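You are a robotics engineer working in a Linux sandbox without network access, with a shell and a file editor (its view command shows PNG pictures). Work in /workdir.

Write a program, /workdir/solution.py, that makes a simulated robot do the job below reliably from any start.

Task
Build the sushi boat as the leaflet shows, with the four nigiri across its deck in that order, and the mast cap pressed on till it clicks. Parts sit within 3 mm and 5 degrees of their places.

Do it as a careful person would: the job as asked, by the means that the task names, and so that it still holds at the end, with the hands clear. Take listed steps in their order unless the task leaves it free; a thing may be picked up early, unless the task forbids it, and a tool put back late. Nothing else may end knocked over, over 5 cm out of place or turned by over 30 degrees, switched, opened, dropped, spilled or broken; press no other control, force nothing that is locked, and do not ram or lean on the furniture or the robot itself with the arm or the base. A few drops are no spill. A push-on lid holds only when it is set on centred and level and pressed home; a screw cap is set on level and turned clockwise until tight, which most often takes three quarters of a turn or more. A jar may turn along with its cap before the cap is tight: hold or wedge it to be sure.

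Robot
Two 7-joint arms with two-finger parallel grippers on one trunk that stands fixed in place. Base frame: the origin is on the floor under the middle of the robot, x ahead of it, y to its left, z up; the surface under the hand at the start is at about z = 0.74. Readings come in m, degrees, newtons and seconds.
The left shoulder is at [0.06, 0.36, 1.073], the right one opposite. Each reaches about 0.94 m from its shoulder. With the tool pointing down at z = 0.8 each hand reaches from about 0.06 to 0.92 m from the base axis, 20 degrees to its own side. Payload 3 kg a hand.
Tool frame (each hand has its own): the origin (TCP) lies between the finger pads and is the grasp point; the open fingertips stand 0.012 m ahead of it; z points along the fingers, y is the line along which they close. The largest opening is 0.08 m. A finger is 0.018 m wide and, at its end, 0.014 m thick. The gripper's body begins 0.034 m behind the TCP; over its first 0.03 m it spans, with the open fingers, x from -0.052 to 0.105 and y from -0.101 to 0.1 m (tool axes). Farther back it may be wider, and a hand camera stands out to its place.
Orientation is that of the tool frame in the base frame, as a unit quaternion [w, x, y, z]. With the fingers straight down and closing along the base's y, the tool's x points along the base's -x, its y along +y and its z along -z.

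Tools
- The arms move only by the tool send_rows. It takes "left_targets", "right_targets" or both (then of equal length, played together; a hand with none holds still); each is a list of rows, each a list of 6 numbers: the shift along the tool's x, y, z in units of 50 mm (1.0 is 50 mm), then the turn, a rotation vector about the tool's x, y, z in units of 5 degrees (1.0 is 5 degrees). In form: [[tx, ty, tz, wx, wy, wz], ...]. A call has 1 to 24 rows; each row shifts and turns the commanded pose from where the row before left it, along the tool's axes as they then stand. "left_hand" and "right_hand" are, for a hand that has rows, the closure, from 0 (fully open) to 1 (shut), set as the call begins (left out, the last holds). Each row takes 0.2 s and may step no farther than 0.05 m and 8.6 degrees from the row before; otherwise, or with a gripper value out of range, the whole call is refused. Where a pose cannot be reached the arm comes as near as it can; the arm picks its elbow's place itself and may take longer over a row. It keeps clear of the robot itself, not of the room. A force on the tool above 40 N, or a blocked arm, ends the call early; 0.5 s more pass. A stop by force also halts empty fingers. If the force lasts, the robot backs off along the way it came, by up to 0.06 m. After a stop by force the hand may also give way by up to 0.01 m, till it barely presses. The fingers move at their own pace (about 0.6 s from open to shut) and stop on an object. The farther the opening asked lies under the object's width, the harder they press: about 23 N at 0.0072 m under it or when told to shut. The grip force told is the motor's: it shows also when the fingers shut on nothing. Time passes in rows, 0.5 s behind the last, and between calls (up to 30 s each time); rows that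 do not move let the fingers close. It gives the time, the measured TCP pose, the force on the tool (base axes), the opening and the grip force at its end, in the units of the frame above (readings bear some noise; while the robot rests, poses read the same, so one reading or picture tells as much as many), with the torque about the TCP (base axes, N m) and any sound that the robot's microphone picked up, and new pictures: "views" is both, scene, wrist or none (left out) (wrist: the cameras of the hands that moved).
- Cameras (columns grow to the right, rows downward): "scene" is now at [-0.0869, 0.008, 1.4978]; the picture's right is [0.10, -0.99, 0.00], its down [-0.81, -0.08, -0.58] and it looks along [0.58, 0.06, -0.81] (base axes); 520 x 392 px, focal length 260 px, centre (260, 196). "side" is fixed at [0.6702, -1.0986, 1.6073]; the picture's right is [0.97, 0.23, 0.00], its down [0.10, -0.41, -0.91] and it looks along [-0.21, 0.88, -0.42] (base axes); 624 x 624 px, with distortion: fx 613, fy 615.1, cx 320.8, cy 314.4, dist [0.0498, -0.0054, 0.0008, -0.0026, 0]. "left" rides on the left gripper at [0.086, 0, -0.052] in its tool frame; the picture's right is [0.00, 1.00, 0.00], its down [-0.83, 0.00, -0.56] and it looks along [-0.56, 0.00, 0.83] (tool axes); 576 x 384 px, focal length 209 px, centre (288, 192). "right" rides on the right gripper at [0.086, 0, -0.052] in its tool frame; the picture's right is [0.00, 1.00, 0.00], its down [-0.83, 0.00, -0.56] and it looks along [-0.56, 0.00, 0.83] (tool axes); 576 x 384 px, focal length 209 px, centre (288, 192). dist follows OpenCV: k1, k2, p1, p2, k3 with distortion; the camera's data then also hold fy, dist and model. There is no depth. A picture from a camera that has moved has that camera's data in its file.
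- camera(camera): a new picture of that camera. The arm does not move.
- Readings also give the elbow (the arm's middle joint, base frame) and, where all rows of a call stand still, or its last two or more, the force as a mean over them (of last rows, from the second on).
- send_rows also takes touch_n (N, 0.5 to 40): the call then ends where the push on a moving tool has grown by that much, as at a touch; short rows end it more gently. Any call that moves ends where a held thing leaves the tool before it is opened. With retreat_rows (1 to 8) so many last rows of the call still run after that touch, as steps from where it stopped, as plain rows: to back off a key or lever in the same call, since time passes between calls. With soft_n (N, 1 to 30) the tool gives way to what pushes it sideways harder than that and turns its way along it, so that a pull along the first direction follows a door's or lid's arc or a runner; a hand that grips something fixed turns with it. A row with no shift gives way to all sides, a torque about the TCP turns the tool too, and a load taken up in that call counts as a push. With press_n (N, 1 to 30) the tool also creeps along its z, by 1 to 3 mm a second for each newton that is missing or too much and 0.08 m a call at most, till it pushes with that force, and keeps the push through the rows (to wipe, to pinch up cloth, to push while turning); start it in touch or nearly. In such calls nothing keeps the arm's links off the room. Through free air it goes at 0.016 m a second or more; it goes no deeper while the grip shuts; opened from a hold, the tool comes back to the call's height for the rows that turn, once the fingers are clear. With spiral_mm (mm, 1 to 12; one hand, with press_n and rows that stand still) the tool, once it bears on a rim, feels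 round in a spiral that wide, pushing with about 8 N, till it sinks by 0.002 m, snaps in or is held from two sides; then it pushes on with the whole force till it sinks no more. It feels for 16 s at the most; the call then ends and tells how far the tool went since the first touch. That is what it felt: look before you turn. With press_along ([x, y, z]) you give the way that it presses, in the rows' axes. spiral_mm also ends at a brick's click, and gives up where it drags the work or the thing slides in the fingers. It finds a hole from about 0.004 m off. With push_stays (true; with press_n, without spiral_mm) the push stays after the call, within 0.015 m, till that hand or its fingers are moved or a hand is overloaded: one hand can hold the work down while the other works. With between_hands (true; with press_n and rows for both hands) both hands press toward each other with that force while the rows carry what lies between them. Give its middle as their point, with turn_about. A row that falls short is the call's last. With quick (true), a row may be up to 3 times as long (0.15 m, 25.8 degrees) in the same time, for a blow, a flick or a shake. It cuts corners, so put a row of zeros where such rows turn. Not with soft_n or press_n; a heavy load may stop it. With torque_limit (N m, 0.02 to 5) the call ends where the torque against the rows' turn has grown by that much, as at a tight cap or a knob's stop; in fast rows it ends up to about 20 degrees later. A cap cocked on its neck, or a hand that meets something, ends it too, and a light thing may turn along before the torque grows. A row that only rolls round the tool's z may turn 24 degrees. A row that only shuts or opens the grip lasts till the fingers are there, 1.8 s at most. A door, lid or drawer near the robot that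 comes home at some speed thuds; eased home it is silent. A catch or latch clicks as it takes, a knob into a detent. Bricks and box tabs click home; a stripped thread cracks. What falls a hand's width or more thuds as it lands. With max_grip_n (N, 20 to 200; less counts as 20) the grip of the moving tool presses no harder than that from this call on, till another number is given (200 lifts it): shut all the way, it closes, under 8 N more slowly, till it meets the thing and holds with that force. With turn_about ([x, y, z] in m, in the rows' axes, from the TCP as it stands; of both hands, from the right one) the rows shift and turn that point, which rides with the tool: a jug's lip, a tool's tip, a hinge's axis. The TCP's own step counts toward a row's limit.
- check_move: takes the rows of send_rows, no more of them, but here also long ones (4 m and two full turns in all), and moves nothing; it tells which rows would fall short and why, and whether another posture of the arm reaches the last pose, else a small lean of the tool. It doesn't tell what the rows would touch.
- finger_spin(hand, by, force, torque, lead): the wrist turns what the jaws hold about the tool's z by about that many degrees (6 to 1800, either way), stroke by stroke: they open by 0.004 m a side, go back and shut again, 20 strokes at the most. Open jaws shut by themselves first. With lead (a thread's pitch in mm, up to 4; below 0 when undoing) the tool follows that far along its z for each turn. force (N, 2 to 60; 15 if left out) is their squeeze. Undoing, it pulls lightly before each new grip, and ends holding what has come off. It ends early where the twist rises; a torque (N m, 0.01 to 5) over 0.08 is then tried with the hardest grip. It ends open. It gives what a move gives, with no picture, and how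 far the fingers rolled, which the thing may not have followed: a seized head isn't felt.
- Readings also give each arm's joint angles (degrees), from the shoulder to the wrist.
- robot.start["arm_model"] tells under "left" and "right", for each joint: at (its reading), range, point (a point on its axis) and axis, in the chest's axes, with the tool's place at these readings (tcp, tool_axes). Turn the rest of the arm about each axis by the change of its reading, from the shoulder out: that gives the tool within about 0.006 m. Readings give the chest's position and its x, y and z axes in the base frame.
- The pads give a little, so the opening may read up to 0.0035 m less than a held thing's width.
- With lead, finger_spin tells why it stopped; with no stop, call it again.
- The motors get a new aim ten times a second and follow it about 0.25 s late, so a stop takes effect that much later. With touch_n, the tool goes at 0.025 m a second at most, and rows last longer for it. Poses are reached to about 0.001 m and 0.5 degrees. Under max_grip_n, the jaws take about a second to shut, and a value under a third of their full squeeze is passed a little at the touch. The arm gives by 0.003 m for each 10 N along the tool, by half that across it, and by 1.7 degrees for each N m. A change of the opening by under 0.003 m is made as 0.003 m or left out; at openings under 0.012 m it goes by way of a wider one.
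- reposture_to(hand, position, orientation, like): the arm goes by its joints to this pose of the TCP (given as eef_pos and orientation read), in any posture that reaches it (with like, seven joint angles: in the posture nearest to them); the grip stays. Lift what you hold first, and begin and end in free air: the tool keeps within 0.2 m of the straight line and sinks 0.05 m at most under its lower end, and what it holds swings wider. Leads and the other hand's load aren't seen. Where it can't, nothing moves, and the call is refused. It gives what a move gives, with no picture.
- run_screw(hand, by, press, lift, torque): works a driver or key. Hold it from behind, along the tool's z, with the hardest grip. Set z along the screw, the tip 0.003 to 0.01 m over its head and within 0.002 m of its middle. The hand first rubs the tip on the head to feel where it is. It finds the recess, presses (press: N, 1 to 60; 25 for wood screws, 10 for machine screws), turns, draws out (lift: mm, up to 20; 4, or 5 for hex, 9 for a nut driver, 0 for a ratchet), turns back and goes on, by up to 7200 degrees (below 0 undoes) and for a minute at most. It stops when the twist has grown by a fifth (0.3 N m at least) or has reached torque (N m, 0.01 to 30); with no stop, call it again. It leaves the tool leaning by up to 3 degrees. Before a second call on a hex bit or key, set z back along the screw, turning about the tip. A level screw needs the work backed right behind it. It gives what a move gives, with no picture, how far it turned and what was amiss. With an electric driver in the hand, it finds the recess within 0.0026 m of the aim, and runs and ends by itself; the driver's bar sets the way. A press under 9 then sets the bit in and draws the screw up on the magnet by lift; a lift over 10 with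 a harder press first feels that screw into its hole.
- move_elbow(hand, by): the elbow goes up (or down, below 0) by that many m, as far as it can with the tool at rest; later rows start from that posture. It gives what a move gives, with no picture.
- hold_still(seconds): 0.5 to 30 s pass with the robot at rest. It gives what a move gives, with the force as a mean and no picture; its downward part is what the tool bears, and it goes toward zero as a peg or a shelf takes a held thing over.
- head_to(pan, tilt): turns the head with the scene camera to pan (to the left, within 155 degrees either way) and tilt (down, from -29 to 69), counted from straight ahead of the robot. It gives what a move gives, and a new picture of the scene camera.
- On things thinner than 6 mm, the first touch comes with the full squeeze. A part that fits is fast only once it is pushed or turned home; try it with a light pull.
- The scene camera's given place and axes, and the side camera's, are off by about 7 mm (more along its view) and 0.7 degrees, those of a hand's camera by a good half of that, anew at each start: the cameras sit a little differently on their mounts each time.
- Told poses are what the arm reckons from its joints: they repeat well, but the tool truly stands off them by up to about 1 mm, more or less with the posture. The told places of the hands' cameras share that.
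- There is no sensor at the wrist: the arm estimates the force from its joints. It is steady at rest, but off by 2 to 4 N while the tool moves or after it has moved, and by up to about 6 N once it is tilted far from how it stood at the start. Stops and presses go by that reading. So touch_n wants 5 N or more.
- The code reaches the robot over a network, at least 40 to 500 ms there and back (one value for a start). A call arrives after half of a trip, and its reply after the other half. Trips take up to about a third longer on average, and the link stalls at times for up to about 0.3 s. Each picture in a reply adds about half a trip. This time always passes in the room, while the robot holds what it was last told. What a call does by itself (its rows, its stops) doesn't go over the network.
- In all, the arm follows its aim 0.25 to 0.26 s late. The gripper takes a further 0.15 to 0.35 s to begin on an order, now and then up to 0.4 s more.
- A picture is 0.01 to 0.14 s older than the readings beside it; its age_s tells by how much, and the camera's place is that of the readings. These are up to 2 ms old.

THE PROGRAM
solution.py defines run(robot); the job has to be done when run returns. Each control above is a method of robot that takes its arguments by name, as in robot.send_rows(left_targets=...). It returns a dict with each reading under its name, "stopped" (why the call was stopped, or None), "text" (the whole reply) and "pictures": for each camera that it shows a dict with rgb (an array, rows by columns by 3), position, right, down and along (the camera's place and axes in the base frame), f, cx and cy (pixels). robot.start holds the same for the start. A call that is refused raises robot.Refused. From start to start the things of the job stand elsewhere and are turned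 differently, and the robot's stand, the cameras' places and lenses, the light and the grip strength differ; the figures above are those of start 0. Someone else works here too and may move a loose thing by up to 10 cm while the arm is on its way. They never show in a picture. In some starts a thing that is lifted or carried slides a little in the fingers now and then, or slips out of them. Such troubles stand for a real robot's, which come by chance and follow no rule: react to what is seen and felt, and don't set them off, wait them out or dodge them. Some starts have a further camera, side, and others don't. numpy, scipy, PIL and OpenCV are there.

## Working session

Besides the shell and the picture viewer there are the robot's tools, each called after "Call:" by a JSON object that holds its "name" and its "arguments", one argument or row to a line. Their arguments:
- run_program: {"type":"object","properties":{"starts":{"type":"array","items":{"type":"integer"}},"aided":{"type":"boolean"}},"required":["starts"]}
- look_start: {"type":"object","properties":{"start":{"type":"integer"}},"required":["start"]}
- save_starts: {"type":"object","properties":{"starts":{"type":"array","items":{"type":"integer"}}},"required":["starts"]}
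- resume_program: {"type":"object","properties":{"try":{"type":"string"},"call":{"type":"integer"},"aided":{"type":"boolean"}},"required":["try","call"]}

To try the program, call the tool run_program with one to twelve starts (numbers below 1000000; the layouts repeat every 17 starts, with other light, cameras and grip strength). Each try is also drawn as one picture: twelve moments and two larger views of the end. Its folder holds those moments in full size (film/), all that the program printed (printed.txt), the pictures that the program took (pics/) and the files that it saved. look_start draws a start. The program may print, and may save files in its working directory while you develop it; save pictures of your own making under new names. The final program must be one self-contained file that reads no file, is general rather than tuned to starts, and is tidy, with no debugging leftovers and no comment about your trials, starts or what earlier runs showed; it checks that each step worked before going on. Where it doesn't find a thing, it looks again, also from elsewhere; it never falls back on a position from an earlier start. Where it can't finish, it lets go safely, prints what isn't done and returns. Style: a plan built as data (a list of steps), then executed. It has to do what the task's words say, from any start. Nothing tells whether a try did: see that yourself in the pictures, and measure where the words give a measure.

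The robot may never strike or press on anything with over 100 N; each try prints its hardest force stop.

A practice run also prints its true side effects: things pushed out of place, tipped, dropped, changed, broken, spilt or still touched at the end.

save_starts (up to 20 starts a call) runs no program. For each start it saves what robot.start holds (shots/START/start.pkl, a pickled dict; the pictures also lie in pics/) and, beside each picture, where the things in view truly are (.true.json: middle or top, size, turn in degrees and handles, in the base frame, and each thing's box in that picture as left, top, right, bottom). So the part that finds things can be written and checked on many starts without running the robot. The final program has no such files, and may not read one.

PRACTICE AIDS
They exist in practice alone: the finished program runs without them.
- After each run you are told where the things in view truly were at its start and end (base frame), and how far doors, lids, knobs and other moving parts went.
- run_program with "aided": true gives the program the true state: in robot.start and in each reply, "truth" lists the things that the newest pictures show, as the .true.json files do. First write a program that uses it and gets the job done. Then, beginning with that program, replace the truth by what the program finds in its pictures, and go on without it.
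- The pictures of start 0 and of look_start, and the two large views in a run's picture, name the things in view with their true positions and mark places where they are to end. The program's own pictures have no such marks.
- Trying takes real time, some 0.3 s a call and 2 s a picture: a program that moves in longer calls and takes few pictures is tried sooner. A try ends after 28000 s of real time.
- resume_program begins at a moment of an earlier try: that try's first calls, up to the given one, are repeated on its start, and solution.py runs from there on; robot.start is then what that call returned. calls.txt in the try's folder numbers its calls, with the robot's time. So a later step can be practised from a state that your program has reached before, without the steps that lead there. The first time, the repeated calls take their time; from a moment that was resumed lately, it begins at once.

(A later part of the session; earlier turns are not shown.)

```bash
cd /workdir; for r in 003_start0 004_start0 005_start1 006_start2 007_start2 008_start2 009_start2 010_start2; do echo "== $r"; grep -i "ask\|gap" runs/$r/printed.txt | cut -c1-130 | head -42; done | head -230
```

```text
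== 003_start0
move left [0.45 0.45 1.05] err [-0.2 -0.4 -0.2] 0.16 F [1.3, -0.2, -0.8] gap 0.0799 0.0 stop None t 1.6 [-7.6, -24.6, -5.2, 147.2,
move right [0.6736 0.0648 1.034 ] err [-0.4  0.4  0.4] 0.15 F [0.6, -0.6, 1.6] gap 0.0799 0.0 stop None t 3.6 [34.0, 30.3, 4.5, 85
move right [0.8232 0.14   1.0437] err [-63.1 -31.8  -4.8] 0.15 F [1.9, -0.9, 0.4] gap 0.0799 0.0 stop None t 6.2 [35.9, 62.5, 3.5,
move right [ 0.7885 -0.057   1.0437] err [0.8 1.  0.7] 0.49 F [0.7, -0.8, 1.3] gap 0.0799 0.1 stop None t 8.8 [23.8, 37.2, 1.1, 73
move right [0.7853 0.1467 0.9856] err [  0.9 -63.8  17.9] 0.2 F [1.4, -1.2, 0.1] gap 0.0799 0.0 stop None t 11.6 [34.4, 67.8, -0.2
move right [ 0.7505 -0.0503  0.9856] err [ 0.1  1.  -0.5] 0.42 F [1.4, -0.9, 0.5] gap 0.0799 0.0 stop None t 15.1 [33.0, 34.2, -8.
move right [0.7474 0.1534 0.9275] err [-1.1 -5.4  3. ] 0.24 F [1.0, -1.1, 0.3] gap 0.0799 0.1 stop None t 18.1 [41.5, 73.8, -7.1, 
move right [ 0.7126 -0.0436  0.9275] err [ 0.1 -1.2  0.1] 0.32 F [0.1, -1.2, 0.9] gap 0.0799 0.0 stop None t 21.2 [39.7, 33.7, -14
move right [0.5  0.   1.05] err [ 0.5  1.  -0.2] 0.5 F [0.6, -0.6, 1.6] gap 0.0799 0.0 stop None t 25.0 [43.7, 5.0, -4.5, 115.4, 0
left_finger_gap: 0.0799
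right_finger_gap: 0.0799
== 004_start0
move left [0.5155 0.307  0.8268] err [ 0.1 -0.3  0.5] 0.2 F [1.2, 1.0, -0.2] gap 0.0799 0.0 stop None t 1.8 [1.2, 13.5, 4.9, 145.1
move left [0.4858 0.316  0.831 ] err [-0.3  0.   0.5] 0.41 F [0.1, 0.7, -0.9] gap 0.0799 0.0 stop None t 4.1 [-29.8, 13.5, 32.3, 1
move left [0.517  0.3292 0.831 ] err [ 0.3  0.4 -1.2] 0.3 F [2.2, 1.0, 1.4] gap 0.0799 0.0 stop None t 8.0 [-75.1, 45.9, 67.3, 137
move left [0.499  0.2848 0.831 ] err [-0.3 -0.6  0.7] 0.46 F [-0.2, 1.1, -1.1] gap 0.0799 0.1 stop None t 14.1 [95.7, 46.1, -68.1,
move left [0.5489 0.307  0.7931] err [ 0.6 -0.2 -0.8] 0.46 F [1.8, 2.0, 0.8] gap 0.0799 0.2 stop None t 17.8 [45.8, 45.1, -43.3, 1
move left [0.5495 0.3068 0.9   ] err [0.1 0.4 1.1] 0.25 F [2.9, 2.2, -1.3] gap 0.0799 0.0 stop None t 19.9 [51.3, 33.2, -50.9, 111
move left [0.6269 0.4653 0.8115] err [-0.3  0.5 -0.3] 0.5 F [0.7, -1.8, -1.1] gap 0.0799 0.1 stop None t 21.9 [34.9, 41.1, -45.3, 
move left [0.5846 0.4578 0.8216] err [-0.1  0.4 -0. ] 0.67 F [-0.9, -0.9, 0.6] gap 0.0799 0.0 stop None t 24.4 [26.5, 28.9, -26.7,
move left [0.6549 0.463  0.7861] err [ 0.5 -1.8 -0.6] 0.12 F [2.2, 2.6, 0.1] gap 0.0799 0.1 stop None t 27.6 [19.5, 59.8, -38.1, 7
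move left [0.6554 0.4612 0.9   ] err [-0.4  0.6 -0.1] 0.23 F [3.1, 2.2, -2.1] gap 0.0799 0.1 stop None t 29.7 [22.5, 49.9, -43.1, 
move left [0.5847 0.3175 0.8172] err [-1.4  0.3 -0.1] 0.51 F [1.1, 0.2, -0.1] gap 0.0799 0.1 stop None t 32.0 [36.4, 25.4, -28.6, 
move left [0.5776 0.3099 0.8164] err [1.8 0.3 0.7] 0.48 F [0.4, 1.5, -0.2] gap 0.0799 0.0 stop None t 35.9 [70.9, 41.8, -54.9, 133
move left [0.6249 0.318  0.7831] err [-1.5 -0.2  0.3] 0.48 F [1.4, 2.3, -2.0] gap 0.0799 0.0 stop None t 39.2 [33.3, 53.5, -36.5, 
move left [0.6234 0.3178 0.9   ] err [ 0.5 -0.5 -0.4] 0.34 F [1.5, 1.8, -1.6] gap 0.0799 0.0 stop None t 41.5 [36.6, 42.3, -41.4, 
move left [0.3623 0.4484 0.816 ] err [-0.3  1.4  0.4] 0.25 F [-1.4, -0.3, 0.2] gap 0.0799 0.1 stop None t 44.7 [21.8, 6.0, -20.4, 
move left [0.3584 0.4582 0.8224] err [0.2 0.2 0.3] 0.26 F [0.1, -0.2, -0.5] gap 0.0799 0.0 stop None t 48.6 [10.2, -0.8, -28.9, 16
move left [0.4009 0.448  0.7891] err [-0.2 -1.1 -0.8] 0.26 F [0.5, 3.2, 0.2] gap 0.0799 0.0 stop None t 52.5 [25.3, 23.1, -34.2, 1
move left [0.4007 0.4469 0.9   ] err [0.4 1.4 0.3] 0.52 F [2.2, 1.3, -2.4] gap 0.0799 0.0 stop None t 54.6 [28.8, 2.4, -40.4, 142.
move left [0.2782 0.4048 0.8095] err [23.7  8.  19.1] 7.81 F [0.3, 1.1, -1.2] gap 0.0799 0.0 stop None t 58.6 [109.7, 64.1, -86.4,
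move left [0.2699 0.4143 0.8164] err [33.1 -1.2 11.2] 87.85 F [0.9, 0.8, -0.7] gap 0.0799 0.1 stop None t 60.4 [109.2, 66.5, -85.7
move left [0.3119 0.404  0.7831] err [-0.8 -0.1 -0.1] 0.42 F [1.7, 1.8, -1.3] gap 0.0799 0.1 stop None t 62.7 [86.6, 68.7, -72.5, 
move left [0.3111 0.4039 0.9   ] err [-0.1  0.8  0.2] 0.5 F [2.1, 2.6, -1.1] gap 0.0799 0.1 stop None t 64.8 [96.8, 68.2, -95.8, 1
move left [0.5101 0.2    0.8455] err [-0.9 -1.4 -1.2] 0.41 F [0.6, 0.5, -1.1] gap 0.0799 0.1 stop None t 67.3 [102.8, 73.6, -82.7,
move left [0.5375 0.2    0.8301] err [1.  0.9 1.3] 0.33 F [0.8, 2.2, -0.3] gap 0.0799 0.1 stop None t 69.6 [75.9, 71.0, -74.7, 105
move left [0.497 0.224 0.858] err [-0.8 -0.4 -0.5] 0.26 F [1.1, -1.5, 0.1] gap 0.0799 0.0 stop None t 73.8 [95.3, 52.3, -82.2, 141
move left [0.4962 0.2236 1.    ] err [ 0.2  0.1 -0.3] 0.34 F [0.3, 0.7, -1.1] gap 0.0799 0.1 stop None t 76.1 [108.2, 50.9, -106.6
move left [0.45 0.45 1.05] err [-0.2  0.5 -0.2] 0.2 F [-0.1, 0.3, 0.7] gap 0.0799 0.1 stop None t 79.4 [88.2, 67.4, -116.5, 141.8,
move right [0.536 0.017 0.95 ] err [-0.7  0.5 -0.3] 0.26 F [0.6, -2.4, 1.1] gap 0.0799 0.0 stop None t 81.6 [25.1, 34.5, 10.0, 86.
move right [0.3978 0.017  0.9205] err [0.4 0.4 0.7] 0.52 F [0.2, -2.0, 1.9] gap 0.0799 0.1 stop None t 84.3 [41.3, 3.9, 7.4, 141.6
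move right [0.5328 0.1    0.8452] err [-0.6  0.2 -0.9] 0.65 F [-0.9, -2.1, 1.7] gap 0.0799 0.0 stop None t 87.1 [29.5, 47.7, 14.3,
move right [ 0.5328 -0.03    0.8452] err [-0.1 -0.8 -0.5] 0.25 F [-0.5, -2.1, 0.2] gap 0.0799 0.0 stop None t 89.5 [20.2, 34.1, 12
move right [ 0.5402 -0.1     0.8401] err [ 0.2  0.2 -0.2] 0.27 F [0.0, -3.0, -0.6] gap 0.0799 0.0 stop None t 91.6 [14.4, 35.2, 11
move right [ 0.4882 -0.1     0.8611] err [-0.1  0.5  0.4] 0.34 F [-0.4, 0.1, 1.3] gap 0.0799 0.1 stop None t 94.3 [29.2, 11.8, 1.1
move right [ 0.4881 -0.0995  1.    ] err [0.1 0.2 0. ] 0.27 F [0.2, -0.4, -0.3] gap 0.0799 0.1 stop None t 96.7 [27.9, -6.4, 4.5, 
move right [ 0.3711 -0.029   0.834 ] err [-0.2  0.1 -0.1] 0.37 F [0.1, -0.5, -1.0] gap 0.0799 0.1 stop None t 98.9 [29.9, 21.6, 10
move right [ 0.306  -0.029   0.8392] err [-0.1 -0.4  0.8] 0.38 F [0.7, -1.7, 0.3] gap 0.0799 0.0 stop None t 101.6 [52.6, 5.7, -2.
move right [0.3202 0.071  0.8251] err [-0.4  0.3 -1.5] 0.37 F [2.1, -0.5, 1.3] gap 0.0799 0.0 stop None t 103.8 [59.7, 18.5, -1.2,
move right [ 0.332  -0.1408  0.8251] err [ 1.3 -0.5  0.3] 0.41 F [1.0, -1.1, 0.9] gap 0.0799 0.0 stop None t 107.7 [-45.5, 13.1, 6
move right [ 0.3333 -0.1413  1.    ] err [ 0.4  0.7 -0.8] 0.53 F [0.1, -2.5, 1.3] gap 0.0799 0.1 stop None t 111.2 [-96.7, 49.1, 1
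move right [ 0.3511 -0.2381  0.8315] err [ 0.9 -1.   0.2] 0.26 F [0.4, -1.0, -0.3] gap 0.0799 0.1 stop None t 114.8 [-103.1, 5.7, 
move right [ 0.3981 -0.2162  0.8121] err [-0.   0.4  0.5] 0.22 F [0.8, -0.4, 1.4] gap 0.0799 0.1 stop None t 117.6 [-101.0, -28.9,
move right [ 0.3981 -0.2158  1.05  ] err [ 0.2 -0.1  0. ] 0.36 F [0.1, -1.0, -0.8] gap 0.0799 0.1 stop None t 120.4 [-90.7, 20.6, 
== 005_start1
move left [0.5  0.35 1.15] err [-0.5 -0.7 -0.3] 0.24 F [-1.1, -1.3, 0.1] gap 0.0801 0.1 stop None t 23.7 [17.3, -22.3, -14.0, 129.
move left [0.5    0.0982 1.2375] err [ 0.6 -0.4  0.5] 0.43 F [-0.2, 2.8, 1.1] gap 0.0801 0.0 stop None t 25.9 [33.3, -19.2, -13.2,
move right [ 0.5 -0.1  1.1] err [-0.1  0.3  0.1] 0.47 F [-1.9, 1.1, 0.5] gap 0.0801 0.0 stop None t 28.2 [20.8, -7.5, 9.5, 122.7, 
move right [ 0.5 -0.1  1.1] err [-0.2  0.2  0.3] 0.24 F [-2.3, 1.1, 0.3] gap 0.0801 0.0 stop None t 30.5 [23.1, -7.6, 7.3, 122.9, 
move right [ 0.5 -0.1  1.1] err [-0.2  0.1  0.1] 0.34 F [-2.1, -0.2, -1.4] gap 0.0801 0.1 stop None t 34.0 [27.6, -7.4, 2.8, 122.7
move right [ 0.5 -0.1  1.1] err [0.1 0.1 0.4] 0.51 F [-1.2, -0.3, -0.8] gap 0.0801 0.1 stop None t 37.5 [22.4, -7.5, 7.9, 122.7, 1
move left [0.5    0.0086 1.1619] err [-1.5 -0.1 -0.4] 0.47 F [2.0, 2.4, 1.9] gap 0.0801 0.0 stop None t 38.9 [40.2, -10.8, -11.1, 
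move left [0.5    0.0982 1.2375] err [-0.2  0.2 -0.2] 0.22 F [0.5, 1.9, 0.1] gap 0.0801 0.1 stop None t 48.6 [33.1, -19.5, -13.1, 
move right [ 0.5 -0.1  1.1] err [-0.1  0.3  0.2] 0.52 F [-1.6, 5.6, -1.5] gap 0.0801 0.0 stop None t 51.7 [31.9, -9.0, -19.7, 139.
move right [ 0.5 -0.1  1.1] err [ 0.  -0.3 -0.1] 0.26 F [-1.2, 0.8, -0.3] gap 0.0801 0.0 stop None t 56.0 [7.4, -8.0, 22.1, 122.7,
move left [0.45 0.45 1.05] err [ 0.2 -0.7  0. ] 0.57 F [0.0, -0.9, 2.3] gap 0.0801 0.1 stop None t 59.3 [-10.9, -24.4, -2.0, 147.1
left_finger_gap: 0.0801
right_finger_gap: 0.0
== 006_start2
move left [0.6152 0.024  0.9732] [0.1 0.5 0.1] 0.23 F [-1.0, 0.8, 1.0] gap 0.0799 0.0 None 7.6 
move left [0.5351 0.024  0.9385] [-0.2  0.3 -0.1] 0.33 F [0.0, -0.5, -0.1] gap 0.0799 0.0 None 11.0 
move left [0.591  0.1283 0.9224] [ 0.1 -0.5 -0.4] 0.13 F [-0.5, 0.6, 1.2] gap 0.0799 0.1 None 14.9 
move left [0.591  0.1283 0.93  ] [ 0.1 -0.4 -0.6] 0.13 F [-1.0, 0.5, -0.7] gap 0.0799 0.1 None 15.8 
move left [0.605  0.1286 0.9252] [ 0.1  0.1 -0. ] 0.17 F [-0.7, 0.2, 0.1] gap 0.0799 0.1 None 18.3 
move left [0.605  0.1286 0.93  ] [ 0.2 -0.   0.1] 0.17 F [-0.4, 0.0, -0.8] gap 0.0799 0.1 None 19.3 
move left [0.589  0.005  0.9424] [-0.1  0.4  0.1] 0.21 F [0.7, 0.9, -0.2] gap 0.0799 0.0 None 24.3 
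move left [0.6149 0.0797 0.944 ] [ 0.5 -0.1 -0.3] 0.19 F [-1.3, -1.0, -1.0] gap 0.0799 0.1 None 30.7 
move left [ 0.6125 -0.146   0.8538] [-0.4  0.1  0. ] 0.14 F [-0.2, 0.4, -0.9] gap 0.0799 0.1 None 36.6 
move left [ 0.6125 -0.146   0.93  ] [-0.3 -0.1 -0.7] 0.14 F [-1.5, -0.7, 0.4] gap 0.0799 0.2 None 37.7 
move left [ 0.6125 -0.026   0.8538] [0.4 0.3 0. ] 0.14 F [-0.9, 0.1, -1.6] gap 0.0799 0.1 None 42.1 
move left [ 0.6125 -0.026   0.93  ] [-0.3  0.3  0. ] 0.14 F [-0.1, 1.5, -0.4] gap 0.0799 0.0 None 43.3 
move left [0.6125 0.094  0.8538] [-0.2  0.  -0.2] 0.14 F [-1.0, 0.4, -0.3] gap 0.0799 0.1 None 47.5 
move left [0.6125 0.094  0.93  ] [-0.2  0.1 -0.3] 0.14 F [-1.4, 0.0, -0.6] gap 0.0799 0.1 None 48.6 
move left [0.6125 0.194  0.8538] [ 0.1  0.1 -0.1] 0.14 F [-0.8, 1.1, -0.5] gap 0.0799 0.0 None 51.2 
move left [0.6125 0.194  0.93  ] [0.2 0.1 0.3] 0.14 F [-1.0, 0.6, -0.9] gap 0.0799 0.1 None 52.4 
move left [0.6425 0.174  0.8421] [-0.  -0.4  0.1] 0.26 F [-1.3, 1.5, 1.2] gap 0.0799 0.0 None 55.8 
move left [0.6425 0.174  0.93  ] [ 0.3  0.1 -0.2] 0.26 F [-0.7, 0.7, 0.1] gap 0.0799 0.0 None 57.2 
move left [0.605  0.1929 0.8682] [ 0.1  0.1 -0.5] 0.24 F [-0.9, 0.3, 0.8] gap 0.0799 0.1 None 61.7 
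move left [0.605  0.1929 0.93  ] [-0.2  0.4  0. ] 0.24 F [-0.7, 1.2, -0.3] gap 0.0799 0.0 None 62.9 
move left [ 0.5646 -0.076   0.8694] [0.2 0.  0.3] 0.24 F [-0.5, 0.0, -0.6] gap 0.0799 0.1 None 68.6 
move left [ 0.5646 -0.076   0.93  ] [-0.3  0.   0. ] 0.07 F [-0.8, 0.7, -1.0] gap 0.0799 0.0 None 69.8 
move left [0.5646 0.144  0.8694] [-0.4 -0.1  0.2] 0.07 F [-0.9, -1.1, -0.4] gap 0.0799 0.0 None 72.9 
move left [0.5646 0.144  0.93  ] [-0.1  0.2 -0.1] 0.18 F [0.7, -0.6, -0.5] gap 0.0799 0.0 None 74.0 
move left [0.595 0.064 0.81 ] [0.2 0.3 0. ] 0.16 F [-1.3, 1.1, 0.4] gap 0.0799 0.0 None 77.2 
move left [0.595 0.064 0.81 ] [0.2 0.3 0.2] 0.16 F [-1.3, 1.2, 0.3] gap 0.0799 0.1 None 78.8 
move left [0.595 0.064 0.81 ] [0.2 0.2 0.2] 0.16 F [-1.2, 1.0, 0.3] gap 0.05 0.1 None 81.1 
move left [0.595 0.064 0.81 ] [0.2 0.3 0.2] 0.16 F [-1.3, 1.0, 0.2] gap 0.0248 0.0 None 83.2 
move left [0.595 0.064 0.81 ] [0.2 0.3 0.2] 0.16 F [-1.3, 1.0, 0.3] gap 0.0 35.4 None 85.4 
move left [0.595 0.064 0.81 ] [0.2 0.2 0.2] 0.16 F [-1.4, 1.2, 0.4] gap 0.0796 0.1 None 88.0 
move left [0.595 0.064 0.88 ] [ 0.3 -0.4 -0.3] 0.16 F [0.1, -0.5, -0.6] gap 0.0796 0.1 None 89.0 
move left [0.5667 0.3031 0.827 ] [-0.   0.5 -0.3] 0.04 F [0.6, 0.4, 0.4] gap 0.0796 0.1 None 92.6 
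move left [0.5667 0.3031 0.88  ] [ 0.2 -0.1  0.8] 0.23 F [0.2, 0.6, -1.2] gap 0.0796 0.1 None 93.7 
move left [0.5731 0.3053 0.827 ] [-0.2  0.4 -0.2] 0.11 F [-0.5, 1.1, 0.7] gap 0.0796 0.1 None 98.1 
move left [0.5731 0.3053 0.88  ] [-0.5  0.3 -0.1] 0.11 F [-0.7, -0.2, 0.2] gap 0.0796 0.1 None 99.2 
move left [0.5784 0.3162 0.8174] [-0.   0.1 -0.1] 0.29 F [-0.4, 0.7, 1.2] gap 0.0796 0.0 None 105.8 
move left [0.5784 0.3162 0.88  ] [-0.   0.3  0.1] 0.22 F [-0.6, 0.4, -0.8] gap 0.0796 0.0 None 107.0 
move left [0.5605 0.3314 0.8367] [-0.1  0.3 -0. ] 0.24 F [-0.7, 0.9, 1.2] gap 0.0796 0.0 None 113.1 
move left [0.5605 0.3314 0.88  ] [ 0.2 -0.2  0. ] 0.38 F [-0.4, 1.4, -0.9] gap 0.0796 0.0 None 114.3 
move left [0.5475 0.3125 0.8137] [ 0.   0.2 -0.4] 0.17 F [-0.1, 0.4, -0.2] gap 0.0796 0.1 None 118.8 
move left [0.5475 0.3125 0.88  ] [ 0.3 -0.2 -0.5] 0.32 F [-0.9, 0.1, -0.7] gap 0.0796 0.1 None 120.0 
move left [0.6119 0.301  0.7931] [0.9 4.2 5.5] 1.06 F [-4.5, 10.1, 15.9] gap 0.0788 0.0 None 127.1 
== 007_start2
move right [ 0.458  -0.1653  0.8165] [-0.1 -0.2 -0.2] 0.11 F [0.9, 0.3, -0.6] gap 0.0799 0.1 None 4.9 
move right [ 0.458  -0.1653  0.8165] [-0.1 -0.2 -0.1] 0.0 F [1.0, 0.3, -0.7] gap 0.0295 0.1 None 7.3 
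move right [ 0.458  -0.1653  0.7665] [-0.1  0.2  0.1] 0.0 F [0.7, -1.2, 0.0] gap 0.0295 0.1 None 8.8 
move right [ 0.458  -0.1653  0.7665] [-0.2  0.2  0.1] 0.0 F [1.0, -1.0, 0.3] gap 0.0076 45.0 None 11.4 
move right [ 0.458  -0.1653  0.8265] [-0.2 -0.5  0.7] 0.34 F [0.3, -0.5, -1.2] gap 0.0076 45.1 None 13.3 
move right [ 0.458  -0.1653  0.93  ] [-0.1 -0.5 -0.3] 0.26 F [0.8, -0.3, -1.8] gap 0.0076 45.1 None 14.7 
move right [ 0.6051 -0.0292  0.8352] [-0.1 -0.3 -0.3] 0.2 F [1.3, -0.5, -1.7] gap 0.0076 45.1 None 18.2 
move right [ 0.6051 -0.0292  0.7992] [ 0.2 -0.4  7.2] 0.16 F [-0.8, 0.2, 3.1] gap 0.0076 44.8 stopped in row 8 (right hand): the f
left_finger_gap: 0.0799
move right [ 0.6053 -0.0296  0.8064] [0. 0. 0.] 0.11 F [0.1, 0.9, 1.3] gap 0.0198 0.0 None 23.0 
move right [ 0.6053 -0.0296  0.8564] [-0.5 -0.1  0.3] 0.11 F [1.0, -0.1, -2.3] gap 0.0198 0.0 None 24.4 
move right [ 0.6053 -0.0296  0.93  ] [-0.7  0.2 -0.4] 0.2 F [-0.7, -1.3, -1.2] gap 0.0198 0.1 None 25.6 
move right [ 0.376  -0.298   0.8115] [-0.1 -0.2 -0.4] 0.34 F [0.7, 0.6, 0.5] gap 0.0198 0.1 None 29.7 
move right [ 0.376  -0.298   0.8115] [-0.1 -0.1 -0.3] 0.26 F [0.7, 0.7, 0.6] gap 0.0346 0.1 None 31.7 
move right [ 0.376  -0.298   0.7615] [ 0.1  0.2 -0.1] 0.26 F [0.6, -0.9, 1.5] gap 0.0346 0.1 None 33.3 
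move right [ 0.376  -0.298   0.7615] [0.1 0.2 0.1] 0.24 F [-0.1, -1.3, 0.7] gap 0.0112 45.2 None 35.8 
move right [ 0.376  -0.298   0.8215] [-0.6  0.1 -0.1] 0.24 F [0.4, 0.2, -0.4] gap 0.0112 45.1 None 37.6 
move right [ 0.376 -0.298  0.93 ] [-0.7 -0.1  0.3] 0.34 F [-0.1, -1.4, -1.4] gap 0.0112 44.9 None 38.9 
move right [0.6667 0.0711 0.8422] [-0.3 -0.1 -0. ] 0.34 F [0.8, 0.4, 0.1] gap 0.0112 45.5 None 44.9 
move right [0.6667 0.0711 0.8062] [ 0.  -0.4 12.8] 0.34 F [0.4, -0.4, 0.5] gap 0.0112 45.0 stopped in row 7 (right hand): the forc
left_finger_gap: 0.0799
move right [0.6667 0.0707 0.819 ] [0.  0.  0.1] 0.0 F [0.5, -0.4, 0.6] gap 0.0248 0.1 None 49.4 
move right [0.6667 0.0707 0.869 ] [-0.1  0.2  0.5] 0.0 F [1.2, -1.7, -0.8] gap 0.0248 0.1 None 50.8 
move right [0.6667 0.0707 0.93  ] [-0.7  0.4  0.2] 0.0 F [1.1, 0.1, -0.2] gap 0.0248 0.0 None 52.0 
move right [ 0.482  -0.296   0.8115] [-0.1  0.1 -0.1] 0.12 F [-1.2, -0.5, 0.0] gap 0.0248 0.1 None 56.6 
move right [ 0.482  -0.296   0.8115] [-0.3  0.3  0. ] 0.12 F [-1.3, -0.5, 0.1] gap 0.0349 0.2 None 58.6 
move right [ 0.482  -0.296   0.7615] [0.1 0.4 0.2] 0.23 F [0.8, -0.7, 0.8] gap 0.0349 0.0 None 60.1 
move right [ 0.482  -0.296   0.7615] [0.  0.4 0.3] 0.23 F [0.5, -0.9, 0.7] gap 0.0112 45.1 None 62.7 
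move right [ 0.482  -0.296   0.8215] [-0.3  0.5 -0.1] 0.23 F [0.9, 0.1, -1.2] gap 0.0112 45.2 None 64.4 
move right [ 0.482 -0.296  0.93 ] [-0.7 -0.3  0.4] 0.12 F [1.7, -0.2, -0.4] gap 0.0112 45.4 None 65.8 
move right [0.5435 0.0711 0.8422] [-0.3 -0.2 -0.2] 0.23 F [2.1, 0.7, -0.1] gap 0.0112 44.8 None 71.0 
move right [0.5435 0.0711 0.8062] [ 0.5 -0.1 16.5] 0.23 F [0.3, 0.0, -0.1] gap 0.0112 44.3 stopped in row 6 (right hand): the forc
left_finger_gap: 0.0799
move right [0.544  0.071  0.8227] [0. 0. 0.] 0.0 F [0.2, 0.1, 0.1] gap 0.0248 0.1 None 75.4 
move right [0.544  0.071  0.8727] [-0.2 -0.5  0.8] 0.0 F [1.0, -1.4, -1.0] gap 0.0248 0.0 None 76.8 
move right [0.544 0.071 1.02 ] [0.2 0.  0.1] 0.0 F [0.8, 0.3, 0.0] gap 0.0248 0.0 None 78.4 
move right [ 0.35 -0.45  1.02] [-0.2 -0.1  0.1] 0.2 F [2.1, -0.9, -1.0] gap 0.0248 0.0 None 82.2 
move left [0.571  0.301  0.8185] [ 0.   0.5 -0.1] 0.16 F [-1.4, 0.7, -0.1] gap 0.0799 0.0 None 85.8 
move left [0.571  0.301  0.8185] [-0.1  0.5  0. ] 0.16 F [-1.6, 0.9, -0.1] gap 0.0698 0.2 None 87.8 
move left [0.571  0.301  0.7685] [-0.2  0.8 13.7] 0.17 F [-0.6, 2.4, 2.0] gap 0.0698 0.1 stopped in row 3 (left hand): the force o
move left [0.5708 0.3018 0.7822] [ 0.  -0.3  0.1] 0.28 F [-0.3, 0.3, 0.2] gap 0.0428 44.8 None 91.7 
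move left [0.571  0.301  0.8285] [0.4 0.1 0.3] 0.29 F [-1.8, -0.3, -1.4] gap 0.0428 44.8 None 93.4 
== 008_start2
move left [0.597 0.471 0.804] [-0.3 -0.1 -0.4] 0.23 F [-0.4, 0.4, 0.3] gap 0.0799 0.1 None 3.1 
move left [0.597 0.471 0.804] [-0.4 -0.2 -0.2] 0.23 F [-0.5, 0.4, 0.3] gap 0.0698 0.0 None 5.1 
move left [0.597 0.471 0.754] [-0.2  0.4 -0.2] 0.23 F [-1.1, 0.3, 0.6] gap 0.0698 0.1 None 6.5 
move left [0.597 0.471 0.754] [-0.2  0.4  0. ] 0.23 F [-1.0, 0.3, 0.7] gap 0.0536 16.6 None 9.9 
move left [0.597 0.471 0.766] [-0.1  0.8 -0.3] 0.23 F [-1.5, 0.6, -1.4] gap 0.0536 17.1 None 11.3 
move left [0.597 0.471 0.766] [-0.1  0.8 -0.4] 0.23 F [-1.5, 0.5, -1.5] gap 0.0536 17.1 None 16.2 
move left [0.597 0.471 0.749] [0.7 0.2 4.5] 0.23 F [-1.6, -0.9, 0.9] gap 0.0536 16.8 stopped in row 1 (left hand): the force on th
move left [0.5977 0.4712 0.7535] [-1.  -0.4  0. ] 0.0 F [-0.9, -0.7, 1.2] gap 0.0695 0.2 None 19.8 
move left [0.597 0.471 0.804] [-0.9 -0.7 -0.4] 0.36 F [-1.4, 1.0, -0.8] gap 0.0695 0.0 None 20.8 
move left [0.597 0.471 0.85 ] [-0.8 -0.4 -0.4] 0.36 F [-0.8, 0.8, -0.4] gap 0.0695 0.0 None 21.8 
move left [0.597 0.471 0.803] [ 0.   0.3 -0.1] 0.36 F [-0.2, 0.2, 0.1] gap 0.0695 0.0 None 24.1 
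move left [0.597 0.471 0.803] [0.  0.3 0. ] 0.36 F [-0.2, 0.0, 0.1] gap 0.0695 0.0 None 25.7 
move left [0.597 0.471 0.753] [ 0.2  0.1 -0.1] 0.36 F [-0.5, -0.1, 0.5] gap 0.0695 0.0 None 27.1 
move left [0.597 0.471 0.753] [0.1 0.6 0.1] 0.23 F [-0.9, -0.1, 0.0] gap 0.0536 16.1 None 30.5 
move left [0.597 0.471 0.765] [-0.4  0.6 -0.3] 0.23 F [-0.8, -0.1, -0.6] gap 0.0536 16.8 None 31.8 
move left [0.597 0.471 0.765] [-0.3  0.6 -0.3] 0.23 F [-0.8, -0.1, -0.7] gap 0.0536 16.3 None 36.8 
move left [0.597 0.471 0.748] [0.3 0.1 4.8] 0.23 F [-0.7, -0.9, 1.4] gap 0.0536 16.9 stopped in row 1 (left hand): the force on th
move left [0.5973 0.4711 0.7528] [ 0.  -0.1  0. ] 0.0 F [-0.7, -1.0, 1.5] gap 0.0695 0.0 None 40.3 
move left [0.597 0.471 0.803] [-0.8  0.   0.2] 0.32 F [-1.0, 1.0, -0.6] gap 0.0695 0.1 None 41.3 
move left [0.597 0.471 0.85 ] [-0.8 -0.5 -0.2] 0.32 F [-0.1, 1.2, -0.8] gap 0.0695 0.1 None 42.3 
move left [0.597 0.471 0.804] [-0.5 -0.5 -0.2] 0.32 F [-0.6, -0.2, -0.1] gap 0.0695 0.0 None 44.6 
move left [0.597 0.471 0.804] [-0.6 -0.5 -0.1] 0.32 F [-0.7, -0.4, -0.1] gap 0.0695 0.2 None 46.2 
move left [0.597 0.471 0.754] [-0.2 -0.4 -0.1] 0.32 F [-1.0, 0.5, -0.5] gap 0.0695 0.0 None 47.6 
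move left [0.597 0.471 0.754] [-0.6 -0.1 -0.1] 0.16 F [-0.4, 0.0, -0.2] gap 0.0533 44.8 None 50.4 
move left [0.597 0.471 0.766] [-0.1  0.1 -0.4] 0.16 F [-1.1, 0.7, -1.4] gap 0.0533 45.0 None 51.7 
move left [0.597 0.471 0.766] [-0.1  0.1 -0.4] 0.16 F [-1.1, 0.6, -1.4] gap 0.0533 45.3 None 56.7 
move left [0.597 0.471 0.749] [0.4 0.2 4.9] 0.19 F [-1.0, 1.4, 0.8] gap 0.0533 45.1 stopped in row 1 (left hand): the force on the
move left [0.5974 0.4712 0.7539] [ 0.1 -0.1  0. ] 0.0 F [-1.0, 1.4, 1.0] gap 0.0702 0.1 None 60.1 
move left [0.597 0.471 0.804] [-1.  -0.5 -0.4] 0.16 F [-0.6, 0.4, -0.3] gap 0.0702 0.1 None 61.1 
move left [0.597 0.471 1.   ] [-1.1 -0.8 -0.4] 0.19 F [-0.8, -0.2, -0.9] gap 0.0702 0.1 None 62.7 
move left [0.4  0.45 1.  ] [-0.3  0.  -0.4] 0.11 F [-0.8, -0.1, -0.1] gap 0.0702 0.1 None 65.7 
move right [ 0.575  -0.335   0.9505] [-0.1  0.2  0.5] 0.16 F [-0.1, -0.4, 0.8] gap 0.0799 0.1 None 72.6 
move right [ 0.575  -0.335   0.9505] [-0.2  0.3  0.5] 0.16 F [-0.2, -0.4, 0.8] gap 0.0295 0.0 None 74.6 
move right [ 0.575  -0.335   0.9005] [ 0.2  0.2 -0.2] 0.16 F [0.1, 1.2, 0.0] gap 0.0295 0.1 None 76.1 
move right [ 0.575  -0.335   0.9005] [ 0.2  0.3 -0.2] 0.16 F [0.1, 1.2, 0.0] gap 0.0079 44.3 None 78.5 
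move right [ 0.575  -0.335   0.9605] [-0.1  0.2 -0.1] 0.16 F [0.2, -0.5, -0.2] gap 0.0079 44.7 None 80.3 
move right [ 0.575 -0.335  1.02 ] [-0.5  0.3 -0.2] 0.16 F [0.5, 0.5, -1.4] gap 0.0079 45.4 None 81.4 
move right [ 0.6051 -0.0889  0.9772] [ 0.   0.3 -0.5] 0.16 F [0.2, -0.9, 0.4] gap 0.0079 44.9 None 84.3 
move left [0.4  0.45 1.  ] [-0.2 -0.2 -0.3] 0.11 F [-0.7, -0.3, -0.5] gap 0.0702 0.1 None 86.6 
move right [ 0.6051 -0.0889  0.9172] [ 0.3 -0.4 19. ] 0.26 F [0.7, -1.0, 0.0] gap 0.0079 45.0 stopped in row 11 (right hand): the 
   TEXT ["right joints allow a turn about the tool's z of: [310.0, -60.0]", "stopped in row 11 (right hand): the force on the tool
move right [ 0.6063 -0.0886  0.936 ] [ 0.  -0.3  0.1] 0.26 F [0.5, -0.7, 0.1] gap 0.0299 0.0 None 95.7 
== 009_start2
['stopped', 'text', 'time_s', 'left_eef_pos', 'left_orientation', 'left_contact_force', 'left_mean force', 'left_moment', 'left_fi
move right [ 0.6226 -0.2972  1.    ] [-0.7 -0.1  0.3] 0.23 F [0.6, -0.9, -0.3] gap 0.0346 0.0 None 148.3 
move right [ 0.7652 -0.2537  0.8038] [ 0.   0.3 -0.5] 0.16 F [0.0, 0.1, 0.9] gap 0.0346 0.1 None 152.5 
move right [ 0.7652 -0.2537  0.8038] [-0.1  0.2 -0.4] 0.16 F [-0.2, 0.2, 0.9] gap 0.0396 0.0 None 154.5 
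move right [ 0.7652 -0.2537  0.7538] [ 0.2  0.2 -0.2] 0.16 F [0.7, -0.2, 0.8] gap 0.0396 0.1 None 156.0 
move right [ 0.7652 -0.2537  0.7538] [0.2 0.2 0. ] 0.16 F [0.9, -0.2, 0.8] gap 0.0173 21.5 None 159.8 
move right [ 0.7652 -0.2537  0.8138] [ 0.3  0.1 -0.3] 0.16 F [1.0, -0.8, -0.2] gap 0.0173 22.3 None 161.5 
move right [ 0.7652 -0.2537  1.1   ] [-0.2  0.5 -0.7] 0.16 F [0.1, -0.9, -0.7] gap 0.0173 22.5 None 163.9 
move right [ 0.6092 -0.0918  0.9787] [ 123.5 -131.4   96.5] 95.11 F [0.3, 1.0, 0.4] gap 0.0173 22.0 None 165.6 
move right [ 0.6092 -0.0918  0.9537] [ 124.5 -128.8  120.5] 95.2 F [0.0, 1.2, 0.1] gap 0.0173 22.0 None 166.8 
move right [ 0.6092 -0.0918  0.9537] [ 124.6 -128.8  120.3] 95.27 F [0.2, 1.3, 0.1] gap 0.0403 0.0 None 168.7 
move right [ 0.6092 -0.0918  1.0137] [  87.3 -172.5   78.9] 95.2 F [0.4, 0.3, 2.6] gap 0.0403 0.0 None 170.4 
move right [ 0.6092 -0.0918  1.0137] [  87.3 -172.5   79. ] 95.27 F [0.4, 0.3, 2.6] gap 0.0 16.9 None 173.8 
move right [ 0.6092 -0.0918  1.1   ] [  34.2 -234.4   20.1] 95.28 F [0.6, 0.1, 0.2] gap 0.0 16.5 None 175.0 
move right [ 0.6053 -0.0895  1.0195] [0.2 0.2 0.1] 0.2 F [0.9, 0.4, 0.8] gap 0.0 16.8 None 178.2 
move right [ 0.6053 -0.0895  0.9795] [0.4 0.2 0.7] 0.23 F [0.3, -0.5, 0.7] gap 0.0 16.9 None 181.2 
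move right [ 0.6091 -0.0883  1.0318] [ -3.2  -0.7 -16.5] 0.89 F [0.8, 0.4, -1.0] gap 0.0 16.7 None 198.2 
move right [ 0.6091 -0.0883  1.0318] [ -2.9  -1.1 -16.5] 1.08 F [0.8, -0.1, -0.7] gap 0.0799 0.2 None 200.8 
move right [ 0.6091 -0.0883  1.07  ] [ -1.9  -0.8 -17.7] 1.08 F [-0.5, 0.0, -1.5] gap 0.0799 0.1 None 201.8 
move right [ 0.6026 -0.0895  1.0169] [ 0.2  0.2 -0.2] 0.31 F [0.3, -0.2, 1.9] gap 0.0799 0.1 None 206.2 
move right [ 0.6026 -0.0895  1.07  ] [-0.  -0.1  0.1] 0.31 F [-0.3, -0.6, 0.6] gap 0.0799 0.0 None 207.5 
move right [ 0.6034 -0.0914  1.0169] [ 0.1 -0.2 -0. ] 0.16 F [-0.1, 0.0, 0.2] gap 0.0799 0.0 None 211.1 
== 010_start2
move right [ 0.6226 -0.2972  1.    ] [-0.3  0.2 -0.6] 0.23 F [0.5, -0.9, -0.5] gap 0.0346 0.0 None 148.3 
move right [ 0.7652 -0.2537  0.8038] [-0.1 -0.   0.1] 0.24 F [0.3, -0.3, 0.5] gap 0.0346 0.1 None 152.4 
move right [ 0.7652 -0.2537  0.8038] [-0.1 -0.   0.2] 0.24 F [0.2, -0.2, 0.6] gap 0.0396 0.0 None 154.4 
move right [ 0.7652 -0.2537  0.7538] [ 0.  -0.  -0.1] 0.24 F [0.8, -0.1, 0.9] gap 0.0396 0.1 None 156.0 
move right [ 0.7652 -0.2537  0.7538] [ 0.1 -0.   0.1] 0.24 F [0.7, -0.2, 0.8] gap 0.0176 21.5 None 159.7 
move right [ 0.7652 -0.2537  0.8138] [-0.1  0.2 -0.3] 0.24 F [0.9, -0.6, -0.1] gap 0.0176 22.3 None 161.5 
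move right [ 0.7652 -0.2537  1.1   ] [-0.2  0.4 -1.2] 0.31 F [-0.3, -0.9, -0.8] gap 0.0176 22.5 None 163.8 
move right [ 0.6053 -0.094   0.9937] [-0.3  0.1  0.1] 0.1 F [1.8, -0.8, 3.8] gap 0.0176 21.9 None 170.7 
```

```bash
cd /workdir; cat dev/g1.py | head -70; echo ------; cat dev/g2.py | head -70; for f in runs/*/solution.py; do if grep -q "def run" $f && [ $(wc -l < $f) -gt 100 ] && grep -q "ask" $f 2>/dev/null && ! grep -q "def squeeze_gently" $f; then echo $f; fi; done | head; grep -l "^ask\| ask " runs/*/printed.txt
```

```text
DBG = []
def run(robot):
    b = Builder(robot); arm = b.arms[0]; none = np.array([[5., 5, 5]])
    arm.travel(shift(0.45, 0.35, 1.1) @ POINT_DOWN, none)
    T = {t['name']: t for t in robot.start['truth']}
    b.arms[1].travel(b.arms[1].home, none)
    T.update({t['name']: t for t in robot.send_rows(left_targets=[STILL], views='both')['truth']})
    def rd():
        return '%.1f/%.1f' % (arm.opening / MM, arm.read('finger_force'))
    for k, name in enumerate(NIGIRI):
        t = T.get(name + ' nigiri')
        if not t or t.get('tilt', 0) > 3: continue
        c = np.array(t['centre'])
        tools = [shift(c[0], c[1], c[2] - 0.0128 + 0.0173) @ turn('z', t['yaw'] + a) @ POINT_DOWN for a in (0, 180)]
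        tool = tools[int(np.argmin(arm.chain.postures(tools)[1]))]
        arm.set_fingers(0.076)
        arm.move(raised(arm.aim, max(0, 0.9 - arm.aim[2, 3]) + 0.002))
        try:
            arm.travel(raised(tool, 0.12), none); arm.settle(raised(tool, 0.03)); arm.move(tool, 0.004, touch=6)
        except Setback as e:
            print(name, e); continue
        mode = k % 2
        out = [name, 'wide' if mode == 0 else 'near']
        for ask in np.arange(60.4, 55, -0.3):
            arm.set_fingers(0.076 if mode == 0 else (ask + 3.6) * MM)
            arm.set_fingers(ask * MM); a = rd(); arm.send([STILL] * 3); out.append('%.1f:%s,%s' % (ask, a, rd()))
            if arm.read('finger_force') > 7: break
        print(' '.join(out))
        arm.set_fingers(0.076); arm.move(raised(tool, 0.1))
------

DBG = []
def run(robot):
    b = Builder(robot); arm = b.arms[0]; none = np.array([[5., 5, 5]]); f = open('grip.txt', 'w')
    rng = np.random.default_rng(int(robot.start['left_eef_pos'][0] * 1e4))
    arm.travel(shift(0.45, 0.35, 1.1) @ POINT_DOWN, none)
    b.arms[1].travel(b.arms[1].home, none)
    T = {t['name']: t for t in robot.send_rows(left_targets=[STILL], views='both')['truth']}
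    def rd():
        return '%.1f/%.1f' % (arm.opening / MM, arm.read('finger_force'))
    def place(t):
        c = np.array(t['centre'])
        tools = [shift(c[0], c[1], c[2] - 0.0128 + 0.0173) @ turn('z', t['yaw'] + a) @ POINT_DOWN for a in (0, 180)]
        return tools[int(np.argmin(arm.chain.postures(tools)[1]))]
    for k, name in enumerate(NIGIRI):
        t = T.get(name + ' nigiri')
        if not t or t.get('tilt', 0) > 3: continue
        arm.set_fingers(0.076)
        arm.move(raised(arm.aim, max(0, 0.9 - arm.aim[2, 3]) + 0.002))
        try:
            for _ in range(2):
                tool = place(t); arm.travel(raised(tool, 0.12), none); arm.settle(raised(tool, 0.04))
                t = next(u for u in robot.send_rows(left_targets=[STILL], views='wrist')['truth'] if u['name'] == t['name'])
                if apart(place(t), tool)[0] < 0.003: break
                arm.move(raised(tool, 0.12))
            if not arm.move(tool, 0.004, touch=6): raise Setback('touch')
            for n in range(24):
                slow = (n // 3 + k) % 2; ask = (59.9, 59.4, 58.9)[n % 3]
                dy, yaw = rng.uniform(0, 1.5) * (-1) ** n, rng.uniform(0, 2) * (-1) ** n
                arm.send([STILL] * 2, left_hand=0.05, max_grip_n=200)
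                arm.move(tool @ shift(y=dy * MM, z=-rng.uniform(0, 1) * MM) @ turn('z', yaw), rest=1)
                arm.send([STILL], left_hand=1 - ask / 80, max_grip_n=20 if slow else 200); r = [rd()]
                for _ in range(2):
                    arm.send([STILL]); r.append(rd())
                print(name, slow, ask, '%.1f %.1f' % (dy, yaw), *r, file=f)
        except Setback as e:
            print(name, str(e)[:30])
        arm.set_fingers(0.076); arm.move(raised(arm.aim, 0.1))
    f.close()
runs/011_start4/solution.py
runs/012_start0/solution.py
runs/012_start1/solution.py
runs/012_start10/solution.py
runs/012_start11/solution.py
runs/012_start12/solution.py
runs/012_start2/solution.py
runs/012_start3/solution.py
runs/012_start5/solution.py
runs/012_start6/solution.py
runs/051_start192/printed.txt
```

```bash
cd /workdir; ls runs/*/grip.txt; for f in $(grep -l " wide \| near " runs/0[2-4]*/printed.txt | head -6); do echo == $f; grep " wide \| near " $f | cut -c1-520; done
```

```text
runs/040_start58/grip.txt
runs/040_start66/grip.txt
runs/040_start84/grip.txt
== runs/039_start2/printed.txt
tuna wide 60.4:60.1/0.9,60.1/0.1 60.1:60.1/0.1,60.1/0.0 59.8:60.1/0.0,60.1/0.0 59.5:59.4/2.4,59.4/2.3 59.2:57.6/3.4,57.6/3.3 58.9:59.0/2.2,59.0/1.7 58.6:57.6/3.6,57.6/3.8 58.3:57.2/4.6,57.2/4.8 58.0:58.7/2.4,58.7/2.5 57.7:58.0/2.6,58.0/2.3 57.4:58.0/3.1,58.0/2.5 57.1:57.6/3.5,57.6/3.7 56.8:57.2/3.7,57.2/4.0 56.5:57.2/4.1,57.2/3.5 56.2:57.2/4.6,57.2/4.5 55.9:51.5/4.8,55.4/0.1 55.6:55.4/0.0,55.4/0.0 55.3:55.4/0.1,55.4/0.1
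omelette near 60.4:60.5/0.0,60.5/0.0 60.1:60.5/0.1,60.5/0.1 59.8:59.8/2.1,59.8/2.2 59.5:60.1/0.8,60.1/0.8 59.2:59.4/2.2,59.4/2.6 58.9:59.0/3.1,59.0/2.5 58.6:57.6/3.6,57.6/3.8 58.3:57.2/4.7,56.9/4.5 58.0:58.7/2.5,58.7/2.5 57.7:58.0/2.3,58.0/2.7 57.4:58.0/3.0,58.0/3.0 57.1:57.6/3.6,57.6/4.3 56.8:57.2/3.3,57.2/3.6 56.5:57.2/4.1,57.2/3.6 56.2:57.2/4.1,57.2/4.1 55.9:49.0/12.9,55.8/0.0 55.6:55.8/0.1,55.8/0.1 55.3:55.8/0.0,55.8/0.0
prawn wide 60.4:60.8/0.1,60.8/0.1 60.1:59.8/1.4,59.8/1.2 59.8:60.1/0.1,60.1/0.0 59.5:60.1/0.1,60.1/0.1 59.2:59.4/1.0,59.4/1.1 58.9:57.6/3.2,57.6/3.1 58.6:59.0/2.0,59.0/1.7 58.3:58.3/1.8,58.3/2.4 58.0:57.2/4.2,57.2/4.3 57.7:58.0/3.1,58.0/2.8 57.4:57.2/4.4,57.2/4.8 57.1:58.0/2.9,58.0/3.0 56.8:57.6/3.9,57.6/3.3 56.5:57.6/3.5,57.6/4.3 56.2:57.2/3.9,57.2/3.9 55.9:56.2/7.4,56.2/7.4
== runs/039_start58/printed.txt
tuna wide 60.4:60.0/0.3,60.0/0.1 60.1:60.0/0.5,60.0/0.2 59.8:60.0/0.1,60.0/0.0 59.5:59.4/0.8,59.4/1.3 59.2:57.9/3.0,57.9/2.8 58.9:57.9/3.9,57.9/3.9 58.6:57.6/3.8,57.6/3.5 58.3:58.5/0.0,58.5/0.1 58.0:57.9/1.1,57.9/1.4 57.7:56.4/3.1,56.4/2.7 57.4:57.9/1.1,57.9/1.5 57.1:57.3/1.8,57.3/1.5 56.8:57.0/1.7,57.0/1.7 56.5:56.7/2.1,56.7/2.4 56.2:56.7/2.5,56.7/3.0 55.9:56.7/2.3,56.7/2.6 55.6:56.4/2.7,56.4/3.0 55.3:52.8/21.2,55.5/1.1
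omelette near 60.4:60.6/0.0,60.6/0.0 60.1:60.6/0.0,60.6/0.0 59.8:59.4/0.0,59.4/0.0 59.5:59.4/0.1,59.4/0.1 59.2:59.4/0.1,59.4/0.0 58.9:58.5/0.0,58.5/0.1 58.6:58.5/0.0,58.5/0.0 58.3:58.5/0.0,58.5/0.2 58.0:58.5/0.1,58.5/0.0 57.7:57.6/0.1,57.6/0.1 57.4:57.6/0.0,57.6/0.1 57.1:57.6/0.0,57.6/0.1 56.8:56.4/0.0,56.4/0.0 56.5:56.4/0.1,56.4/0.1 56.2:56.4/0.2,56.4/0.1 55.9:55.5/0.1,55.5/0.1 55.6:55.5/0.0,55.5/0.0 55.3:55.5/0.1,55.5/0.2
prawn wide 60.4:60.6/0.1,60.6/0.1 60.1:60.6/0.1,60.6/0.0 59.8:59.7/1.0,59.7/0.4 59.5:60.0/0.2,60.0/0.7 59.2:59.4/0.8,59.4/0.5 58.9:57.9/3.3,57.9/3.3 58.6:57.9/3.0,57.9/3.2 58.3:58.5/1.7,58.5/2.2 58.0:58.5/2.0,58.5/2.4 57.7:58.2/2.1,58.2/3.2 57.4:58.2/2.6,58.2/1.7 57.1:58.2/2.7,58.2/2.1 56.8:57.0/2.2,57.6/3.7 56.5:57.9/3.4,57.9/3.4 56.2:57.3/4.8,57.3/4.2 55.9:56.7/6.1,57.0/5.6 55.6:57.3/4.1,57.3/4.2 55.3:57.3/4.7,57.3/4.8
mackerel near 60.4:60.3/0.0,60.3/0.2 60.1:60.3/0.1,60.3/0.0 59.8:60.3/0.0,60.3/0.1 59.5:59.7/1.6,59.7/1.1 59.2:57.9/3.0,57.9/3.1 58.9:57.9/3.1,57.9/3.1 58.6:57.9/3.5,57.9/3.5 58.3:58.8/2.1,58.8/2.3 58.0:58.5/1.9,58.5/2.5 57.7:58.5/2.3,58.5/2.5 57.4:58.2/2.3,58.2/2.8 57.1:57.6/3.9,56.7/0.1 56.8:55.8/3.7,56.1/3.5 56.5:57.0/0.0,56.7/0.3 56.2:56.7/2.1,56.7/2.2 55.9:56.4/1.8,56.4/1.8 55.6:56.1/2.3,56.1/2.7 55.3:56.1/1.9,56.1/2.3
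== runs/039_start84/printed.txt
tuna wide 60.4:60.0/0.3,60.0/0.0 60.1:60.0/0.0,60.0/0.2 59.8:60.0/0.0,60.0/0.0 59.5:59.4/1.1,59.6/1.6 59.2:57.6/3.0,57.6/3.4 58.9:59.2/2.7,59.2/2.0 58.6:58.8/2.4,58.8/2.9 58.3:57.2/4.2,57.2/3.8 58.0:57.4/3.8,57.4/3.6 57.7:58.0/2.0,58.0/2.1 57.4:57.6/3.2,57.6/2.4 57.1:57.6/3.2,57.4/3.3 56.8:57.2/4.0,57.2/3.7 56.5:57.2/3.3,57.2/4.1 56.2:56.4/5.9,56.4/5.7 55.9:56.8/5.4,56.8/5.1 55.6:55.6/0.0,55.6/0.0 55.3:55.6/0.1,55.6/0.1
omelette near 60.4:60.6/0.1,60.6/0.0 60.1:60.0/1.5,60.0/1.5 59.8:60.0/1.0,60.0/0.3 59.5:60.0/0.2,60.0/0.1 59.2:59.6/2.3,59.6/1.9 58.9:59.0/1.8,59.2/2.0 58.6:57.4/3.3,57.4/3.5 58.3:57.2/4.1,57.2/3.5 58.0:57.2/3.6,57.2/3.8 57.7:58.0/1.8,58.0/2.4 57.4:57.2/4.8,57.2/4.8 57.1:56.6/4.9,56.8/5.3 56.8:57.4/2.5,57.6/3.5 56.5:56.4/5.8,56.4/5.2 56.2:55.6/8.5,55.6/8.1
prawn wide 60.4:60.8/0.0,60.8/0.0 60.1:60.0/0.3,60.0/0.5 59.8:60.0/0.0,60.0/0.4 59.5:60.8/0.0,60.8/0.1 59.2:57.6/3.1,57.6/3.1 58.9:59.2/2.3,59.2/2.0 58.6:58.8/1.9,58.8/2.1 58.3:57.2/3.6,57.2/3.6 58.0:57.2/3.8,57.2/4.3 57.7:57.4/3.8,57.4/3.4 57.4:57.2/3.8,57.2/3.6 57.1:57.2/4.2,57.2/3.5 56.8:56.6/5.4,56.6/5.4 56.5:56.0/7.8,56.0/7.5
mackerel near 60.4:60.0/0.3,60.0/0.1 60.1:60.0/0.0,60.0/0.0 59.8:60.0/0.0,60.0/0.2 59.5:59.2/1.5,59.4/1.2 59.2:57.6/2.5,57.6/2.8 58.9:59.2/2.3,59.2/2.5 58.6:57.6/2.9,57.6/3.2 58.3:57.4/3.5,57.4/3.2 58.0:57.2/3.6,57.2/4.4 57.7:57.8/2.6,58.0/2.4 57.4:56.8/4.6,56.8/4.3 57.1:57.6/2.7,57.6/3.2 56.8:57.4/3.7,57.4/3.1 56.5:56.6/5.2,56.6/5.3 56.2:55.8/0.1,55.8/0.0 55.9:55.8/0.0,55.8/0.0 55.6:55.8/0.1,55.8/0.0 55.3:55.2/1.0,55.2/0.8
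== runs/045_start131/printed.txt
608 Setback: stopped in row 3 (left hand): the arm was blocked (arm near the robot's body); the commanded pose is now the measured one
```

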